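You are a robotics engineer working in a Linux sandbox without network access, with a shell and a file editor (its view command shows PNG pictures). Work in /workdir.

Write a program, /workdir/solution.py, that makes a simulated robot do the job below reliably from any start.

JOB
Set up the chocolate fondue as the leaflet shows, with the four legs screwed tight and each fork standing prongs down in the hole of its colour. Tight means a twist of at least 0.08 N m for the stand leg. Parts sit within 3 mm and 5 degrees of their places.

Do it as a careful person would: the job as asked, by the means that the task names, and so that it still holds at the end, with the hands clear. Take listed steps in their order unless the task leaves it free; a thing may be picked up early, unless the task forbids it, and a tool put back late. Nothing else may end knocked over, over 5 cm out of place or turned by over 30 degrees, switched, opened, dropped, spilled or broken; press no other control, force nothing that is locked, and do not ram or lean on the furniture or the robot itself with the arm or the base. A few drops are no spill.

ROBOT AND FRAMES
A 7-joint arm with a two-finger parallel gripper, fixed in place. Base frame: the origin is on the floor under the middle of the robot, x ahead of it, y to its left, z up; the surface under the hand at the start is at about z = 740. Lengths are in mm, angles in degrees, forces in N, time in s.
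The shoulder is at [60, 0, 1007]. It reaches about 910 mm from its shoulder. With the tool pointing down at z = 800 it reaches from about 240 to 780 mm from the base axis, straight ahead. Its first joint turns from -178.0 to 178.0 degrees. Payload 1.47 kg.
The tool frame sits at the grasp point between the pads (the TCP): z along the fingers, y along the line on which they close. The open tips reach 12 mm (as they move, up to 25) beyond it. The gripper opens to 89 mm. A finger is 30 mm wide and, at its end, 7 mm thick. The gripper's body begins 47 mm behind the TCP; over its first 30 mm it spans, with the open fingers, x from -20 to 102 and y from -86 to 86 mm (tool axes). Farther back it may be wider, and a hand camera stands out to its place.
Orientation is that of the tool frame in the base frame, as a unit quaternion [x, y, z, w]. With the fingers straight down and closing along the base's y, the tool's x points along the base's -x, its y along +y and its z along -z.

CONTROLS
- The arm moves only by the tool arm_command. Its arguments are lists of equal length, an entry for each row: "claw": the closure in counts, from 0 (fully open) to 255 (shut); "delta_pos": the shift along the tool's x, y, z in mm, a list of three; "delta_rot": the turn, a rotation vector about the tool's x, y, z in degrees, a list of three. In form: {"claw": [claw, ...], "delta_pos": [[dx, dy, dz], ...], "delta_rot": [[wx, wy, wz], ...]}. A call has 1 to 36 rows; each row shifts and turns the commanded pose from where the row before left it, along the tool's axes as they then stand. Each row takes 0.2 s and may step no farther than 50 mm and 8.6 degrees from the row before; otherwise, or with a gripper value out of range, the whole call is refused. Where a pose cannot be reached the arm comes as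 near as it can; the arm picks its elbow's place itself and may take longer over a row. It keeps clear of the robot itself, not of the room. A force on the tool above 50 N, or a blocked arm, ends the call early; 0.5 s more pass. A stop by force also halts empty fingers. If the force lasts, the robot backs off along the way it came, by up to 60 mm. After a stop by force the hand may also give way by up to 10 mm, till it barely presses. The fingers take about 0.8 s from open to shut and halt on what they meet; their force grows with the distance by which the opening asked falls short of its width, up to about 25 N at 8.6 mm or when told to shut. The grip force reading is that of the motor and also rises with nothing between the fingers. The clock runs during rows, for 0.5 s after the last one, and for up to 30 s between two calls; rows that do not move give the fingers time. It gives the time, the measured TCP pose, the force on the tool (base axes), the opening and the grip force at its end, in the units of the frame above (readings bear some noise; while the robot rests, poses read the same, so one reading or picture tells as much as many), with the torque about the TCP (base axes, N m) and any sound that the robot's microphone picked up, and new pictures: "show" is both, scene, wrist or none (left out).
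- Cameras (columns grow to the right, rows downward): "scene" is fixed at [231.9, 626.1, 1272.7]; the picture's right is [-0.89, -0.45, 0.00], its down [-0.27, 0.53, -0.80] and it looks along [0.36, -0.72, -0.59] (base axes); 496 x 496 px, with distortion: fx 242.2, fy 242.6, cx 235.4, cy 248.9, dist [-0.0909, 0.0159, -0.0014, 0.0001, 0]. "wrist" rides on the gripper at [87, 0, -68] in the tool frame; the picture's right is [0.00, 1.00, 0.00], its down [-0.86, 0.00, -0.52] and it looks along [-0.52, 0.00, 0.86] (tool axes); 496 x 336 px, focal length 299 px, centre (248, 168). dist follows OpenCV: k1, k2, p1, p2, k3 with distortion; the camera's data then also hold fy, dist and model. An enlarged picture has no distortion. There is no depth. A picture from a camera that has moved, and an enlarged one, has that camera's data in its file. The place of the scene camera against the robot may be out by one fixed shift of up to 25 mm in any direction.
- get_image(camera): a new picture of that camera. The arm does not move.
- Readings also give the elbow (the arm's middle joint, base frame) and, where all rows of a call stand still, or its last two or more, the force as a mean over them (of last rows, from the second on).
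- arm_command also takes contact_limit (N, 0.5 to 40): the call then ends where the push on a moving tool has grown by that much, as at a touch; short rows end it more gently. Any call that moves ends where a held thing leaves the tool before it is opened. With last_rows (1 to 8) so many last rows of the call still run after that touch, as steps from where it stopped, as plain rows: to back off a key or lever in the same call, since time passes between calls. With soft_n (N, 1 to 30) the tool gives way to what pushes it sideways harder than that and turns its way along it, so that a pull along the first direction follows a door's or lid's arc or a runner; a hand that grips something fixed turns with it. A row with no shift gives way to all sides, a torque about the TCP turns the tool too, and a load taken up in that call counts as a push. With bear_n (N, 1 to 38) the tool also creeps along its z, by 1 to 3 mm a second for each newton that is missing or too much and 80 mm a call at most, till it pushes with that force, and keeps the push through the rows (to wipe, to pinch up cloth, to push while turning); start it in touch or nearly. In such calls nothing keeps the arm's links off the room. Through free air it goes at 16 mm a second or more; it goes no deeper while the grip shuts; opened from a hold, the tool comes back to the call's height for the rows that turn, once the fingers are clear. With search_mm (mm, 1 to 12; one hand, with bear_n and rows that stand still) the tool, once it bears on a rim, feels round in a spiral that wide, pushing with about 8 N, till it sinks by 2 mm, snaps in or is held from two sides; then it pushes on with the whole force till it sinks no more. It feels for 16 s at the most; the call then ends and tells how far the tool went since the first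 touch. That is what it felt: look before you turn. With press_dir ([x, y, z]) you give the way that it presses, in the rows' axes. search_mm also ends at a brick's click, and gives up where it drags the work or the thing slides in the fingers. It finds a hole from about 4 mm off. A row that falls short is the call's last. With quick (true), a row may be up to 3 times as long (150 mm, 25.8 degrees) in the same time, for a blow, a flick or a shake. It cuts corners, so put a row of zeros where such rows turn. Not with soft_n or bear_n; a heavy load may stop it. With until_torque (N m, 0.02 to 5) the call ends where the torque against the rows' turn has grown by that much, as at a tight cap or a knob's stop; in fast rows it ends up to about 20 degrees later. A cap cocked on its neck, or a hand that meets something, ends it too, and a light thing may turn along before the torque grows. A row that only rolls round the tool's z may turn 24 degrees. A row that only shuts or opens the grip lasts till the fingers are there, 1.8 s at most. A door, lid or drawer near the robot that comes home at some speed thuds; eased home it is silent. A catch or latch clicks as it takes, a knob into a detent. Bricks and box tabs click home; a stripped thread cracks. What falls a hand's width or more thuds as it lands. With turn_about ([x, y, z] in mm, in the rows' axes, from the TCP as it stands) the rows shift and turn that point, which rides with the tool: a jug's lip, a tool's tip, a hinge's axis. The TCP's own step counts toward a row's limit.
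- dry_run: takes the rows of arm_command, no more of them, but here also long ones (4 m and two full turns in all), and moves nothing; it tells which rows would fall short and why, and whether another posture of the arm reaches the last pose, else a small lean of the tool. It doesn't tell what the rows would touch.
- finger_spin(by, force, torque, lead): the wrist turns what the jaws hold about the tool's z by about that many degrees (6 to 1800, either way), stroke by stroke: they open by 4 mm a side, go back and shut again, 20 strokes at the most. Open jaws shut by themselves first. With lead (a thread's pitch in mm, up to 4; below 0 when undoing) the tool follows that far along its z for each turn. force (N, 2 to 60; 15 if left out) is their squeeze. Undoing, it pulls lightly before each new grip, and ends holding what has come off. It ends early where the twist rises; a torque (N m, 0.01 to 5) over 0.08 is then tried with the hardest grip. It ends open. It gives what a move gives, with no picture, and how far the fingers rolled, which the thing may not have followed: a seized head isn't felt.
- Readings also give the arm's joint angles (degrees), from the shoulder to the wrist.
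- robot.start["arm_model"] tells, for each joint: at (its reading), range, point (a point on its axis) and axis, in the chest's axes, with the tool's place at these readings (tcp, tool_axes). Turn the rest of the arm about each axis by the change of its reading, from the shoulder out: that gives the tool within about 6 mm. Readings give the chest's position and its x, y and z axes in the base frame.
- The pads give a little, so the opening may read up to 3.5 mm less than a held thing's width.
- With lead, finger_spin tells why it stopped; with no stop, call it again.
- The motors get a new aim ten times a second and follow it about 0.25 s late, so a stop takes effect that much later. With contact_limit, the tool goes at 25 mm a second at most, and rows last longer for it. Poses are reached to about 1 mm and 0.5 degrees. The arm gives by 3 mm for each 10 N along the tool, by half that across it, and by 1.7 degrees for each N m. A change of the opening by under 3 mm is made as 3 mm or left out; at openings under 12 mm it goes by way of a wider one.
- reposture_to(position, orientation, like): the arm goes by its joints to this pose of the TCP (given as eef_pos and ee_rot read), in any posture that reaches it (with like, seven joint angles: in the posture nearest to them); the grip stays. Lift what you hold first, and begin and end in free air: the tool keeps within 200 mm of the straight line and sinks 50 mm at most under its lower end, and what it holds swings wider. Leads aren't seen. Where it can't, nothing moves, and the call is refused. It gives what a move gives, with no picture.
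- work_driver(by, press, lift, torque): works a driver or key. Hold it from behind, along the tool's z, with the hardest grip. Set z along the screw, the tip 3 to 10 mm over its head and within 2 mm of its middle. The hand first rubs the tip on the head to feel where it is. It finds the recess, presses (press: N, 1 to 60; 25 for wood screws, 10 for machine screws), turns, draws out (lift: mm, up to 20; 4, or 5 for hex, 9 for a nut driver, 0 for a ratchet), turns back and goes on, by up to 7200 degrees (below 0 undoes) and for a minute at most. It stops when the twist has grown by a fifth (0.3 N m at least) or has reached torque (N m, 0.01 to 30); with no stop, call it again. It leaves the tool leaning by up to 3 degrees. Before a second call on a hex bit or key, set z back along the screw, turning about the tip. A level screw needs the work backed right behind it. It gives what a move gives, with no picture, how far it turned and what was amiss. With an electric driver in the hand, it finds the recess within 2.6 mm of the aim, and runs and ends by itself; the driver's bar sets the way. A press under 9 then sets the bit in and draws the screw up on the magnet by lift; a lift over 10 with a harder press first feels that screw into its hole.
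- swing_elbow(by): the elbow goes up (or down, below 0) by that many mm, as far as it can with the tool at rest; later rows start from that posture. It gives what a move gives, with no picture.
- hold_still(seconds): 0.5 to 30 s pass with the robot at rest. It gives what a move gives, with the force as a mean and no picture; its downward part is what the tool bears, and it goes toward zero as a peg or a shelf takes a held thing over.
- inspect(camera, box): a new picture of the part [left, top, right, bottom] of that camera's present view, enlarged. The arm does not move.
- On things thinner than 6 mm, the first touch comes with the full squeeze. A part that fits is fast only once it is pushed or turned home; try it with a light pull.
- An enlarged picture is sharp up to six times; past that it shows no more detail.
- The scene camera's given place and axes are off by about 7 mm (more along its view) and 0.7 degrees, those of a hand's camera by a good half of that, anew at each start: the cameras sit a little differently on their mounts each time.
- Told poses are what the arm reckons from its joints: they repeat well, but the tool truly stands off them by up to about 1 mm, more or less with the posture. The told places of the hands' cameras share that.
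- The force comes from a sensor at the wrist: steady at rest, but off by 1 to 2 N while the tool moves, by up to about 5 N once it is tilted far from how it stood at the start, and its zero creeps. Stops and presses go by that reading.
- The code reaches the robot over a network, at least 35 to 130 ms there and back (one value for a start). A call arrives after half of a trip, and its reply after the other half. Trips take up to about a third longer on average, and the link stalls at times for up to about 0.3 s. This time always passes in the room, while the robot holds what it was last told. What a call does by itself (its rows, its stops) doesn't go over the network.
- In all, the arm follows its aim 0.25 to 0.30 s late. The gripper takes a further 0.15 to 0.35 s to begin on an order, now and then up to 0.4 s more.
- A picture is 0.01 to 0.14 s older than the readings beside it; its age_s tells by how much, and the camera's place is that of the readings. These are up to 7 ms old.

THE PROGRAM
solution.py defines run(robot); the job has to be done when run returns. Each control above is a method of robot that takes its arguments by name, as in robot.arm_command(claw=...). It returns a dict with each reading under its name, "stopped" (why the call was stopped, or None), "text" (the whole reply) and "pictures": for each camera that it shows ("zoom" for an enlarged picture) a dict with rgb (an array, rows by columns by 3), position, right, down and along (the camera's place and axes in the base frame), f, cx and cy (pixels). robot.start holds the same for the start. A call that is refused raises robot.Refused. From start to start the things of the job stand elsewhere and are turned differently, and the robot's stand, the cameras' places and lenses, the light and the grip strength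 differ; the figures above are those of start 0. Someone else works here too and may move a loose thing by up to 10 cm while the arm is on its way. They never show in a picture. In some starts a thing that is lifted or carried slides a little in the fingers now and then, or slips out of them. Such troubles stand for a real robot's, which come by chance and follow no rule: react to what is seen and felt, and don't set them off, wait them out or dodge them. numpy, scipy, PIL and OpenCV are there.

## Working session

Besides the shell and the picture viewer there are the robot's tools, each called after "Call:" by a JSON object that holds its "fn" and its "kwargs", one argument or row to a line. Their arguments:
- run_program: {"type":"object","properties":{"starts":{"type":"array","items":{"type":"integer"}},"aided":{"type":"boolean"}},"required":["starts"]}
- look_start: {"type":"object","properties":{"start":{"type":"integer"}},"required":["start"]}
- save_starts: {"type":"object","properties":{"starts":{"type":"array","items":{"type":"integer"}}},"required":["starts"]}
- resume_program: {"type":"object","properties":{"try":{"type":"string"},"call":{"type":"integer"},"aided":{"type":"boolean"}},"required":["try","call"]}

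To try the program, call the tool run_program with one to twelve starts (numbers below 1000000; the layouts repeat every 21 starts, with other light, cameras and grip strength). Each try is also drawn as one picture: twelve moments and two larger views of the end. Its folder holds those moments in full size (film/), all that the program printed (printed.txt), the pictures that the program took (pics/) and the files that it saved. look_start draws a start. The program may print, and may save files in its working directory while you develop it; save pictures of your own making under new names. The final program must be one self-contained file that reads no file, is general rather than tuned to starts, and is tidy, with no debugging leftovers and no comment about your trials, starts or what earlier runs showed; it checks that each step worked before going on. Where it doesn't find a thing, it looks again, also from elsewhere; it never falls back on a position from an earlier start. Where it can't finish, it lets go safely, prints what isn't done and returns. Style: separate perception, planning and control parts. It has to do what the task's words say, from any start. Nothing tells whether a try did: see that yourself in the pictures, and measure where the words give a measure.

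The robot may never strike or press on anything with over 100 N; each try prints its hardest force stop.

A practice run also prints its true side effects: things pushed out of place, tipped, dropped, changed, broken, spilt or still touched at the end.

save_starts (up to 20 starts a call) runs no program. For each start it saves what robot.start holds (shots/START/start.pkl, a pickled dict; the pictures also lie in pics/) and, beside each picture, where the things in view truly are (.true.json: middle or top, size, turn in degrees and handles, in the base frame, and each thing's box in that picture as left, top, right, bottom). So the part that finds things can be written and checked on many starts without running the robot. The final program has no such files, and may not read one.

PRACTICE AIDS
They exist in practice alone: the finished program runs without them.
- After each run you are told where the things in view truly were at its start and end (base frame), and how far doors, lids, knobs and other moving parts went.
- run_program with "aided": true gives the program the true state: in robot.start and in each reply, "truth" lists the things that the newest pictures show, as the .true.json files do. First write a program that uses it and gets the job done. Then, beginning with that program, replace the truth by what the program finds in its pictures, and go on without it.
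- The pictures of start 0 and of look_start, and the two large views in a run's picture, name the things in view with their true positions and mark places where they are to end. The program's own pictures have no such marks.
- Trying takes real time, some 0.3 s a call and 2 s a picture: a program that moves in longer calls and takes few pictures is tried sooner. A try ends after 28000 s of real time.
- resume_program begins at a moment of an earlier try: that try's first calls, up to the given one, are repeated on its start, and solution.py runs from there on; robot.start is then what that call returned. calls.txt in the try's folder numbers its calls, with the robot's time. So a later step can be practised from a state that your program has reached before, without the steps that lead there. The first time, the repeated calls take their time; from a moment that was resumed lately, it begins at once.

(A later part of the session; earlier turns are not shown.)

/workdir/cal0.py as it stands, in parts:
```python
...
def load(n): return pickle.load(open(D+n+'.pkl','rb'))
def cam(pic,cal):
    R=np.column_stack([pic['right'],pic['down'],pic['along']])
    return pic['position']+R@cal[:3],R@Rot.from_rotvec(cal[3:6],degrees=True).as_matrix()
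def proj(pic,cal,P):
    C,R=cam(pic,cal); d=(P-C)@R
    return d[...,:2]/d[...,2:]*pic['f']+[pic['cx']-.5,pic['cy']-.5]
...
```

Call:
{"fn": "run_program", "kwargs": {
  "starts": [10,11,12,13,14,15,16,17,18,19],
  "aided": true
}}

```text
start 10: the program ran to its end; ended at 31 s after 28 calls; force stops 0; side effects: none; picture: runs/009_start10/film.png
truly, at the start (base frame, mm): fondue board middle [498.0, 400.0, 782.0], turned -45.0 degrees; tea light holder middle [359.0, 337.0, 748.0], turned -120.0 degrees; tea light middle [426.0, 283.0, 749.0], turned -50.0 degrees; pot ring middle [546.0, 28.0, 747.0], turned 142.0 degrees; fondue pot middle [781.0, 228.0, 771.0], turned 18.0 degrees; fondue pot lid middle [400.0, 139.0, 760.0], turned 178.0 degrees; dipping dish middle [272.0, 275.0, 756.0], turned 180.0 degrees; dipping dish middle [247.0, 427.0, 756.0], turned 7.0 degrees; dipping dish middle [117.0, 466.0, 756.0], turned 163.0 degrees; dipping dish middle [40.0, 559.0, 756.0], turned 167.0 degrees; fondue fork middle [258.0, 622.0, 764.0], turned -35.0 degrees; fondue fork middle [165.0, 688.0, 764.0], turned -35.0 degrees; fondue fork middle [320.0, 579.0, 764.0], turned -35.0 degrees; fondue fork middle [227.0, 644.0, 764.0], turned -35.0 degrees; fondue fork middle [289.0, 600.0, 764.0], turned -35.0 degrees; fondue fork middle [196.0, 666.0, 764.0], turned -35.0 degrees
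truly, at the end (base frame, mm): fondue board middle [498.0, 400.0, 782.0], turned -45.0 degrees; tea light holder middle [359.0, 337.0, 748.0], turned -120.0 degrees; tea light middle [426.0, 283.0, 749.0], turned -50.0 degrees; pot ring middle [546.0, 28.0, 747.0], turned 142.0 degrees; fondue pot middle [781.0, 228.0, 771.0], turned 18.0 degrees; fondue pot lid middle [400.0, 139.0, 760.0], turned 178.0 degrees; dipping dish middle [272.0, 275.0, 756.0], turned 180.0 degrees; dipping dish middle [247.0, 427.0, 756.0], turned 7.0 degrees; fondue fork middle [258.0, 622.0, 764.0], turned -35.0 degrees; fondue fork middle [165.0, 688.0, 764.0], turned -35.0 degrees; fondue fork middle [320.0, 579.0, 764.0], turned -35.0 degrees; fondue fork middle [227.0, 644.0, 764.0], turned -35.0 degrees; fondue fork middle [289.0, 600.0, 764.0], turned -35.0 degrees; fondue fork middle [196.0, 666.0, 764.0], turned -35.0 degrees; stand leg middle [770.0, 67.0, 749.0], turned -179.0 degrees; stand leg middle [729.0, 41.0, 779.0], turned -103.0 degrees
['']

start 11: the program ran to its end; ended at 37 s after 28 calls; force stops 0; side effects: none; picture: runs/009_start11/film.png
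truly, at the start (base frame, mm): fondue board middle [522.0, -388.0, 782.0], turned -138.0 degrees; tea light holder middle [371.0, -203.0, 748.0], turned 67.0 degrees; tea light middle [437.0, -259.0, 749.0], turned -129.0 degrees; pot ring middle [226.0, -509.0, 747.0], turned -46.0 degrees; fondue pot middle [340.0, -621.0, 771.0], turned -62.0 degrees; fondue pot lid middle [274.0, -279.0, 760.0], turned 139.0 degrees; dipping dish middle [437.0, -135.0, 756.0], turned 61.0 degrees; dipping dish middle [546.0, -116.0, 756.0], turned -94.0 degrees; dipping dish middle [641.0, -62.0, 756.0], turned -60.0 degrees; dipping dish middle [582.0, 9.0, 756.0], turned 117.0 degrees; fondue fork middle [739.0, -165.0, 764.0], turned -138.0 degrees; fondue fork middle [824.0, -89.0, 764.0], turned -138.0 degrees; fondue fork middle [683.0, -216.0, 764.0], turned -138.0 degrees; fondue fork middle [767.0, -140.0, 764.0], turned -138.0 degrees; fondue fork middle [711.0, -191.0, 764.0], turned -138.0 degrees; fondue fork middle [795.0, -114.0, 764.0], turned -138.0 degrees
truly, at the end (base frame, mm): fondue board middle [522.0, -388.0, 782.0], turned -138.0 degrees; tea light holder middle [371.0, -203.0, 748.0], turned 67.0 degrees; tea light middle [437.0, -259.0, 749.0], turned -129.0 degrees; pot ring middle [226.0, -509.0, 747.0], turned -46.0 degrees; fondue pot middle [340.0, -621.0, 771.0], turned -62.0 degrees; fondue pot lid middle [274.0, -279.0, 760.0], turned 139.0 degrees; dipping dish middle [437.0, -135.0, 756.0], turned 61.0 degrees; dipping dish middle [546.0, -116.0, 756.0], turned -94.0 degrees; dipping dish middle [641.0, -62.0, 756.0], turned -60.0 degrees; dipping dish middle [582.0, 9.0, 756.0], turned 117.0 degrees; fondue fork middle [739.0,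 -165.0, 764.0], turned -138.0 degrees; fondue fork middle [824.0, -89.0, 764.0], turned -138.0 degrees; fondue fork middle [683.0, -216.0, 764.0], turned -138.0 degrees; fondue fork middle [767.0, -140.0, 764.0], turned -138.0 degrees; fondue fork middle [711.0, -191.0, 764.0], turned -138.0 degrees; fondue fork middle [795.0, -114.0, 764.0], turned -138.0 degrees
['']

start 12: the program ran to its end; ended at 41 s after 31 calls; force stops 0; side effects: none; picture: runs/009_start12/film.png
truly, at the start (base frame, mm): fondue board middle [635.0, -20.0, 782.0], turned -90.0 degrees; tea light holder middle [461.0, 57.0, 748.0], turned 140.0 degrees; tea light middle [472.0, -23.0, 749.0], turned -58.0 degrees; pot ring middle [423.0, -309.0, 747.0], turned -69.0 degrees; fondue pot middle [666.0, -297.0, 771.0], turned 2.0 degrees; fondue pot lid middle [421.0, -130.0, 760.0], turned 74.0 degrees; dipping dish middle [390.0, 171.0, 756.0], turned -82.0 degrees; dipping dish middle [488.0, 214.0, 756.0], turned -180.0 degrees; dipping dish middle [498.0, 323.0, 756.0], turned 167.0 degrees; dipping dish middle [445.0, 419.0, 756.0], turned -172.0 degrees; fondue fork middle [641.0, 298.0, 764.0], turned -85.0 degrees; fondue fork middle [632.0, 411.0, 764.0], turned -85.0 degrees; fondue fork middle [648.0, 222.0, 764.0], turned -85.0 degrees; fondue fork middle [638.0, 336.0, 764.0], turned -85.0 degrees; fondue fork middle [645.0, 260.0, 764.0], turned -85.0 degrees; fondue fork middle [635.0, 373.0, 764.0], turned -85.0 degrees
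truly, at the end (base frame, mm): fondue board middle [635.0, -20.0, 782.0], turned -90.0 degrees; tea light holder middle [461.0, 57.0, 748.0], turned 140.0 degrees; tea light middle [472.0, -23.0, 749.0], turned -58.0 degrees; pot ring middle [423.0, -309.0, 747.0], turned -69.0 degrees; fondue pot middle [666.0, -297.0, 771.0], turned 2.0 degrees; fondue pot lid middle [421.0, -130.0, 760.0], turned 74.0 degrees; dipping dish middle [390.0, 171.0, 756.0], turned -82.0 degrees; dipping dish middle [488.0, 214.0, 756.0], turned -180.0 degrees; dipping dish middle [498.0, 323.0, 756.0], turned 167.0 degrees; dipping dish middle [445.0, 419.0, 756.0], turned -172.0 degrees; fondue fork middle [641.0, 298.0, 764.0], turned -85.0 degrees; fondue fork middle [632.0, 411.0, 764.0], turned -85.0 degrees; fondue fork middle [648.0, 222.0, 764.0], turned -85.0 degrees; fondue fork middle [638.0, 336.0, 764.0], turned -85.0 degrees; fondue fork middle [645.0, 260.0, 764.0], turned -85.0 degrees; fondue fork middle [635.0, 373.0, 764.0], turned -85.0 degrees
['it found no way there; nothing moved', '']

start 13: the program ran to its end; ended at 37 s after 28 calls; force stops 0; side effects: none; picture: runs/009_start13/film.png
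truly, at the start (base frame, mm): fondue board middle [653.0, -2.0, 782.0], turned -91.0 degrees; tea light holder middle [496.0, 18.0, 748.0], turned -155.0 degrees; tea light middle [453.0, 246.0, 749.0], turned 8.0 degrees; pot ring middle [511.0, -290.0, 747.0], turned -85.0 degrees; fondue pot middle [665.0, -317.0, 771.0], turned 0.0 degrees; fondue pot lid middle [466.0, -147.0, 760.0], turned -178.0 degrees; dipping dish middle [387.0, 148.0, 756.0], turned -36.0 degrees; dipping dish middle [378.0, 273.0, 756.0], turned -32.0 degrees; dipping dish middle [503.0, 94.0, 756.0], turned 3.0 degrees; dipping dish middle [438.0, 374.0, 756.0], turned 57.0 degrees; fondue fork middle [645.0, 297.0, 764.0], turned -91.0 degrees; fondue fork middle [647.0, 411.0, 764.0], turned -91.0 degrees; fondue fork middle [644.0, 221.0, 764.0], turned -91.0 degrees; fondue fork middle [645.0, 335.0, 764.0], turned -91.0 degrees; fondue fork middle [644.0, 259.0, 764.0], turned -91.0 degrees; fondue fork middle [646.0, 373.0, 764.0], turned -91.0 degrees
truly, at the end (base frame, mm): fondue board middle [653.0, -2.0, 782.0], turned -91.0 degrees; tea light holder middle [496.0, 18.0, 748.0], turned -155.0 degrees; tea light middle [453.0, 246.0, 749.0], turned 8.0 degrees; pot ring middle [511.0, -290.0, 747.0], turned -85.0 degrees; fondue pot middle [665.0, -317.0, 771.0], turned 0.0 degrees; fondue pot lid middle [466.0, -147.0, 760.0], turned -178.0 degrees; dipping dish middle [387.0, 148.0, 756.0], turned -36.0 degrees; dipping dish middle [378.0, 273.0, 756.0], turned -32.0 degrees; dipping dish middle [503.0, 94.0, 756.0], turned 3.0 degrees; dipping dish middle [438.0, 374.0, 756.0], turned 57.0 degrees; fondue fork middle [645.0, 297.0, 764.0], turned -91.0 degrees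; fondue fork middle [647.0, 411.0, 764.0], turned -91.0 degrees; fondue fork middle [644.0, 221.0, 764.0], turned -91.0 degrees; fondue fork middle [645.0, 335.0, 764.0], turned -91.0 degrees; fondue fork middle [644.0, 259.0, 764.0], turned -91.0 degrees; fondue fork middle [646.0, 373.0, 764.0], turned -91.0 degrees
['']

start 14: the program ran to its end; ended at 36 s after 28 calls; force stops 0; side effects: none; picture: runs/009_start14/film.png
truly, at the start (base frame, mm): fondue board middle [428.0, 470.0, 782.0], turned -45.0 degrees; tea light holder middle [215.0, 363.0, 748.0], turned 124.0 degrees; tea light middle [306.0, 336.0, 749.0], turned -25.0 degrees; pot ring middle [526.0, 181.0, 747.0], turned -55.0 degrees; fondue pot middle [647.0, 293.0, 771.0], turned 45.0 degrees; fondue pot lid middle [369.0, 249.0, 760.0], turned -133.0 degrees; dipping dish middle [240.0, 280.0, 756.0], turned -145.0 degrees; dipping dish middle [153.0, 521.0, 756.0], turned 45.0 degrees; dipping dish middle [180.0, 441.0, 756.0], turned 144.0 degrees; dipping dish middle [27.0, 514.0, 756.0], turned -120.0 degrees; fondue fork middle [207.0, 659.0, 764.0], turned -44.0 degrees; fondue fork middle [125.0, 738.0, 764.0], turned -44.0 degrees; fondue fork middle [262.0, 606.0, 764.0], turned -44.0 degrees; fondue fork middle [180.0, 685.0, 764.0], turned -44.0 degrees; fondue fork middle [235.0, 632.0, 764.0], turned -44.0 degrees; fondue fork middle [153.0, 711.0, 764.0], turned -44.0 degrees
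truly, at the end (base frame, mm): fondue board middle [428.0, 470.0, 782.0], turned -45.0 degrees; tea light holder middle [215.0, 363.0, 748.0], turned 124.0 degrees; tea light middle [306.0, 336.0, 749.0], turned -25.0 degrees; pot ring middle [526.0, 181.0, 747.0], turned -55.0 degrees; fondue pot middle [647.0, 293.0, 771.0], turned 45.0 degrees; fondue pot lid middle [369.0, 249.0, 760.0], turned -133.0 degrees; dipping dish middle [240.0, 280.0, 756.0], turned -145.0 degrees; dipping dish middle [180.0, 441.0, 756.0], turned 144.0 degrees; dipping dish middle [27.0, 514.0, 756.0], turned -120.0 degrees; fondue fork middle [207.0, 659.0, 764.0], turned -44.0 degrees; fondue fork middle [125.0, 738.0, 764.0], turned -44.0 degrees; fondue fork middle [262.0, 606.0, 764.0], turned -44.0 degrees; fondue fork middle [180.0, 685.0, 764.0], turned -44.0 degrees; fondue fork middle [235.0, 632.0, 764.0], turned -44.0 degrees; fondue fork middle [153.0, 711.0, 764.0], turned -44.0 degrees; stand leg middle [546.0, 45.0, 749.0], turned -143.0 degrees
['']

start 15: the program ran to its end; ended at 34 s after 28 calls; force stops 0; side effects: none; picture: runs/009_start15/film.png
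truly, at the start (base frame, mm): fondue board middle [634.0, 91.0, 782.0], turned -92.0 degrees; tea light holder middle [485.0, 200.0, 748.0], turned 70.0 degrees; tea light middle [401.0, 211.0, 749.0], turned -173.0 degrees; pot ring middle [416.0, -213.0, 747.0], turned 80.0 degrees; fondue pot middle [594.0, -199.0, 771.0], turned 2.0 degrees; fondue pot lid middle [443.0, 61.0, 760.0], turned 156.0 degrees; dipping dish middle [388.0, 319.0, 756.0], turned 23.0 degrees; dipping dish middle [507.0, 419.0, 756.0], turned 92.0 degrees; dipping dish middle [412.0, 445.0, 756.0], turned 171.0 degrees; dipping dish middle [500.0, 319.0, 756.0], turned 159.0 degrees; fondue fork middle [639.0, 380.0, 764.0], turned -90.0 degrees; fondue fork middle [640.0, 494.0, 764.0], turned -90.0 degrees; fondue fork middle [639.0, 304.0, 764.0], turned -90.0 degrees; fondue fork middle [640.0, 418.0, 764.0], turned -90.0 degrees; fondue fork middle [639.0, 342.0, 764.0], turned -90.0 degrees; fondue fork middle [640.0, 456.0, 764.0], turned -90.0 degrees
truly, at the end (base frame, mm): fondue board middle [634.0, 91.0, 782.0], turned -92.0 degrees; tea light holder middle [485.0, 200.0, 748.0], turned 70.0 degrees; tea light middle [401.0, 211.0, 749.0], turned -173.0 degrees; pot ring middle [416.0, -213.0, 747.0], turned 80.0 degrees; fondue pot middle [594.0, -199.0, 771.0], turned 2.0 degrees; fondue pot lid middle [443.0, 61.0, 760.0], turned 156.0 degrees; dipping dish middle [388.0, 319.0, 756.0], turned 23.0 degrees; dipping dish middle [507.0, 419.0, 756.0], turned 92.0 degrees; dipping dish middle [412.0, 445.0, 756.0], turned 171.0 degrees; dipping dish middle [500.0, 319.0, 756.0], turned 159.0 degrees; fondue fork middle [639.0, 380.0, 764.0], turned -90.0 degrees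; fondue fork middle [640.0, 494.0, 764.0], turned -90.0 degrees; fondue fork middle [639.0, 304.0, 764.0], turned -90.0 degrees; fondue fork middle [640.0, 418.0, 764.0], turned -90.0 degrees; fondue fork middle [639.0, 342.0, 764.0], turned -90.0 degrees; fondue fork middle [640.0, 456.0, 764.0], turned -90.0 degrees
['']

start 16: the program ran to its end; ended at 34 s after 28 calls; force stops 0; side effects: none; picture: runs/009_start16/film.png
truly, at the start (base frame, mm): fondue board middle [523.0, 386.0, 782.0], turned -44.0 degrees; tea light holder middle [350.0, 361.0, 748.0], turned -141.0 degrees; tea light middle [218.0, 504.0, 749.0], turned -142.0 degrees; pot ring middle [531.0, 47.0, 747.0], turned -138.0 degrees; fondue pot middle [858.0, 220.0, 771.0], turned 132.0 degrees; fondue pot lid middle [444.0, 166.0, 760.0], turned -140.0 degrees; dipping dish middle [347.0, 246.0, 756.0], turned -49.0 degrees; dipping dish middle [248.0, 307.0, 756.0], turned 6.0 degrees; dipping dish middle [192.0, 383.0, 756.0], turned 64.0 degrees; dipping dish middle [111.0, 530.0, 756.0], turned 54.0 degrees; fondue fork middle [281.0, 620.0, 764.0], turned -32.0 degrees; fondue fork middle [184.0, 680.0, 764.0], turned -32.0 degrees; fondue fork middle [345.0, 580.0, 764.0], turned -32.0 degrees; fondue fork middle [248.0, 640.0, 764.0], turned -32.0 degrees; fondue fork middle [313.0, 600.0, 764.0], turned -32.0 degrees; fondue fork middle [216.0, 660.0, 764.0], turned -32.0 degrees
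truly, at the end (base frame, mm): fondue board middle [523.0, 386.0, 782.0], turned -44.0 degrees; tea light holder middle [350.0, 361.0, 748.0], turned -141.0 degrees; tea light middle [218.0, 504.0, 749.0], turned -142.0 degrees; pot ring middle [531.0, 47.0, 747.0], turned -138.0 degrees; fondue pot middle [858.0, 220.0, 771.0], turned 132.0 degrees; fondue pot lid middle [444.0, 166.0, 760.0], turned -140.0 degrees; dipping dish middle [347.0, 246.0, 756.0], turned -49.0 degrees; dipping dish middle [248.0, 307.0, 756.0], turned 6.0 degrees; dipping dish middle [192.0, 383.0, 756.0], turned 64.0 degrees; dipping dish middle [111.0, 530.0, 756.0], turned 54.0 degrees; fondue fork middle [281.0, 620.0, 764.0], turned -32.0 degrees; fondue fork middle [184.0, 680.0, 764.0], turned -32.0 degrees; fondue fork middle [345.0, 580.0, 764.0], turned -32.0 degrees; fondue fork middle [248.0, 640.0, 764.0], turned -32.0 degrees; fondue fork middle [313.0, 600.0, 764.0], turned -32.0 degrees; fondue fork middle [216.0, 660.0, 764.0], turned -32.0 degrees
['']

start 17: the program ran to its end; ended at 35 s after 28 calls; force stops 0; side effects: none; picture: runs/009_start17/film.png
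truly, at the start (base frame, mm): fondue board middle [652.0, -27.0, 782.0], turned -90.0 degrees; tea light holder middle [476.0, 102.0, 748.0], turned 151.0 degrees; tea light middle [366.0, 132.0, 749.0], turned -124.0 degrees; pot ring middle [484.0, -311.0, 747.0], turned 38.0 degrees; fondue pot middle [658.0, -310.0, 771.0], turned -5.0 degrees; fondue pot lid middle [434.0, -119.0, 760.0], turned 44.0 degrees; dipping dish middle [397.0, 443.0, 756.0], turned -69.0 degrees; dipping dish middle [483.0, 245.0, 756.0], turned 102.0 degrees; dipping dish middle [414.0, 10.0, 756.0], turned -3.0 degrees; dipping dish middle [403.0, 329.0, 756.0], turned 80.0 degrees; fondue fork middle [619.0, 285.0, 764.0], turned -81.0 degrees; fondue fork middle [602.0, 398.0, 764.0], turned -81.0 degrees; fondue fork middle [630.0, 210.0, 764.0], turned -81.0 degrees; fondue fork middle [613.0, 323.0, 764.0], turned -81.0 degrees; fondue fork middle [625.0, 248.0, 764.0], turned -81.0 degrees; fondue fork middle [608.0, 360.0, 764.0], turned -81.0 degrees
truly, at the end (base frame, mm): fondue board middle [652.0, -27.0, 782.0], turned -90.0 degrees; tea light holder middle [476.0, 102.0, 748.0], turned 151.0 degrees; tea light middle [366.0, 132.0, 749.0], turned -124.0 degrees; pot ring middle [484.0, -311.0, 747.0], turned 38.0 degrees; fondue pot middle [658.0, -310.0, 771.0], turned -5.0 degrees; fondue pot lid middle [434.0, -119.0, 760.0], turned 44.0 degrees; dipping dish middle [397.0, 443.0, 756.0], turned -69.0 degrees; dipping dish middle [483.0, 245.0, 756.0], turned 102.0 degrees; dipping dish middle [414.0, 10.0, 756.0], turned -3.0 degrees; dipping dish middle [403.0, 329.0, 756.0], turned 80.0 degrees; fondue fork middle [619.0, 285.0, 764.0], turned -81.0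 degrees; fondue fork middle [602.0, 398.0, 764.0], turned -81.0 degrees; fondue fork middle [630.0, 210.0, 764.0], turned -81.0 degrees; fondue fork middle [613.0, 323.0, 764.0], turned -81.0 degrees; fondue fork middle [625.0, 248.0, 764.0], turned -81.0 degrees; fondue fork middle [608.0, 360.0, 764.0], turned -81.0 degrees
['']

start 18: the program ran to its end; ended at 34 s after 28 calls; force stops 0; side effects: none; picture: runs/009_start18/film.png
truly, at the start (base frame, mm): fondue board middle [635.0, 80.0, 782.0], turned -90.0 degrees; tea light holder middle [378.0, 221.0, 748.0], turned 112.0 degrees; tea light middle [376.0, 435.0, 749.0], turned 74.0 degrees; pot ring middle [500.0, -190.0, 747.0], turned -70.0 degrees; fondue pot middle [665.0, -218.0, 771.0], turned 0.0 degrees; fondue pot lid middle [413.0, -12.0, 760.0], turned -108.0 degrees; dipping dish middle [473.0, 175.0, 756.0], turned -61.0 degrees; dipping dish middle [426.0, 326.0, 756.0], turned 119.0 degrees; dipping dish middle [411.0, 567.0, 756.0], turned -83.0 degrees; dipping dish middle [697.0, 558.0, 756.0], turned 71.0 degrees; fondue fork middle [643.0, 368.0, 764.0], turned -97.0 degrees; fondue fork middle [656.0, 481.0, 764.0], turned -97.0 degrees; fondue fork middle [634.0, 292.0, 764.0], turned -97.0 degrees; fondue fork middle [647.0, 406.0, 764.0], turned -97.0 degrees; fondue fork middle [638.0, 330.0, 764.0], turned -97.0 degrees; fondue fork middle [651.0, 443.0, 764.0], turned -97.0 degrees
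truly, at the end (base frame, mm): fondue board middle [635.0, 80.0, 782.0], turned -90.0 degrees; tea light holder middle [378.0, 221.0, 748.0], turned 112.0 degrees; tea light middle [376.0, 435.0, 749.0], turned 74.0 degrees; pot ring middle [500.0, -190.0, 747.0], turned -70.0 degrees; fondue pot middle [665.0, -218.0, 771.0], turned 0.0 degrees; fondue pot lid middle [413.0, -12.0, 760.0], turned -108.0 degrees; dipping dish middle [473.0, 175.0, 756.0], turned -61.0 degrees; dipping dish middle [426.0, 326.0, 756.0], turned 119.0 degrees; dipping dish middle [411.0, 567.0, 756.0], turned -83.0 degrees; dipping dish middle [697.0, 558.0, 756.0], turned 71.0 degrees; fondue fork middle [643.0, 368.0, 764.0], turned -97.0 degrees; fondue fork middle [656.0, 481.0, 764.0], turned -97.0 degrees; fondue fork middle [634.0, 292.0, 764.0], turned -97.0 degrees; fondue fork middle [647.0, 406.0, 764.0], turned -97.0 degrees; fondue fork middle [638.0, 330.0, 764.0], turned -97.0 degrees; fondue fork middle [651.0, 443.0, 764.0], turned -97.0 degrees
['']

start 19: the program ran to its end; ended at 35 s after 28 calls; force stops 0; side effects: none; picture: runs/009_start19/film.png
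truly, at the start (base frame, mm): fondue board middle [500.0, 403.0, 782.0], turned -45.0 degrees; tea light holder middle [326.0, 222.0, 748.0], turned 96.0 degrees; tea light middle [366.0, 142.0, 749.0], turned -137.0 degrees; pot ring middle [606.0, 121.0, 747.0], turned -30.0 degrees; fondue pot middle [725.0, 236.0, 771.0], turned 43.0 degrees; fondue pot lid middle [462.0, 188.0, 760.0], turned -135.0 degrees; dipping dish middle [326.0, 368.0, 756.0], turned 116.0 degrees; dipping dish middle [67.0, 548.0, 756.0], turned -158.0 degrees; dipping dish middle [117.0, 452.0, 756.0], turned 27.0 degrees; dipping dish middle [248.0, 313.0, 756.0], turned 89.0 degrees; fondue fork middle [288.0, 624.0, 764.0], turned -47.0 degrees; fondue fork middle [209.0, 707.0, 764.0], turned -47.0 degrees; fondue fork middle [340.0, 569.0, 764.0], turned -47.0 degrees; fondue fork middle [262.0, 652.0, 764.0], turned -47.0 degrees; fondue fork middle [314.0, 597.0, 764.0], turned -47.0 degrees; fondue fork middle [235.0, 680.0, 764.0], turned -47.0 degrees
truly, at the end (base frame, mm): fondue board middle [500.0, 403.0, 782.0], turned -45.0 degrees; tea light holder middle [326.0, 222.0, 748.0], turned 96.0 degrees; tea light middle [366.0, 142.0, 749.0], turned -137.0 degrees; pot ring middle [606.0, 121.0, 747.0], turned -30.0 degrees; fondue pot middle [725.0, 236.0, 771.0], turned 43.0 degrees; fondue pot lid middle [462.0, 188.0, 760.0], turned -135.0 degrees; dipping dish middle [326.0, 368.0, 756.0], turned 116.0 degrees; dipping dish middle [67.0, 548.0, 756.0], turned -158.0 degrees; dipping dish middle [117.0, 452.0, 756.0], turned 27.0 degrees; dipping dish middle [248.0, 313.0, 756.0], turned 89.0 degrees; fondue fork middle [288.0, 624.0, 764.0], turned -47.0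 degrees; fondue fork middle [209.0, 707.0, 764.0], turned -47.0 degrees; fondue fork middle [340.0, 569.0, 764.0], turned -47.0 degrees; fondue fork middle [262.0, 652.0, 764.0], turned -47.0 degrees; fondue fork middle [314.0, 597.0, 764.0], turned -47.0 degrees; fondue fork middle [235.0, 680.0, 764.0], turned -47.0 degrees
['']
```

```bash
cd /workdir; cat > mos.py <<'E'
from cal0 import *
import sys
def mosaic(d,s=0.62):
    T=pickle.load(open(d+'/truth.pkl','rb')); b=[t for t in T if t['name']=='fondue board'][0]
    a=np.radians(b['yaw']+90); X=np.array([np.cos(a),np.sin(a),0]); Y=np.array([-X[1],X[0],0]); c=np.array(b['centre']);c[2]=745
    yy,xx=np.mgrid[0:int(660*s),0:int(1200*s)]
    P=c+(600-xx/s)[...,None]*Y+(310-yy/s)[...,None]*X
    out=np.zeros(P.shape,np.uint8); bw=np.full(P.shape[:2],1e9)
    for i in range(6):
        try: pic=pickle.load(open(f'{d}/s{i}.pkl','rb'))
        except: continue
        uv=proj(pic,np.zeros(6),P).astype(np.float32); u,v=uv[...,0],uv[...,1]
        w=np.linalg.norm((P-pic['position'])[...,:2],axis=-1)
        w[(u<0)|(u>495)|(v<0)|(v>335)|((v>220)&(abs(u-248)>100)&(abs(u-248)<150+(v-220)))]=1e10
        im=cv2.remap(pic['rgb'],u,v,cv2.INTER_LINEAR); m=w<bw; out[m]=im[m]; bw[m]=w[m]
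    out=(255*(out/255.)**0.7).astype(np.uint8)[:,:,::-1].copy()
    for x in range(-300,301,100):
        for y in range(-500,501,100): cv2.circle(out,(int((600-y)*s),int((310-x)*s)),1,(0,255,255),-1)
    sh=np.array([60,0,745])-c
    cv2.circle(out,(int((600-sh@Y)*s),int((310-sh@X)*s)),int(724*s),(0,255,0),1)
    cv2.putText(out,d.split('start')[1],(5,25),0,0.8,(0,255,255),2)
    return out
ds=[f'runs/008_start{i}' for i in range(10)]+[f'runs/009_start{i}' for i in range(10,20)]
M=[mosaic(d) for d in ds]; M.append(np.zeros_like(M[0]))
m=cv2.imread(glob.glob('runs/008_start0/mast?.png')[0]); M[-1][:336,:496]=m
cv2.imwrite('v/a.png',np.vstack([np.hstack(M[i:i+3]) for i in range(0,12,3)]))
cv2.imwrite('v/b.png',np.vstack([np.hstack(M[i:i+3]) for i in range(12,21,3)]))
E
python3 mos.py; grep -h -A12 -o '{"name": "\(leaflet\|fork rest\|stand leg\|glass tube\)[^}]*}' -r shots runs --include=*.json | sort -u | head
```

```text
(no output)
```

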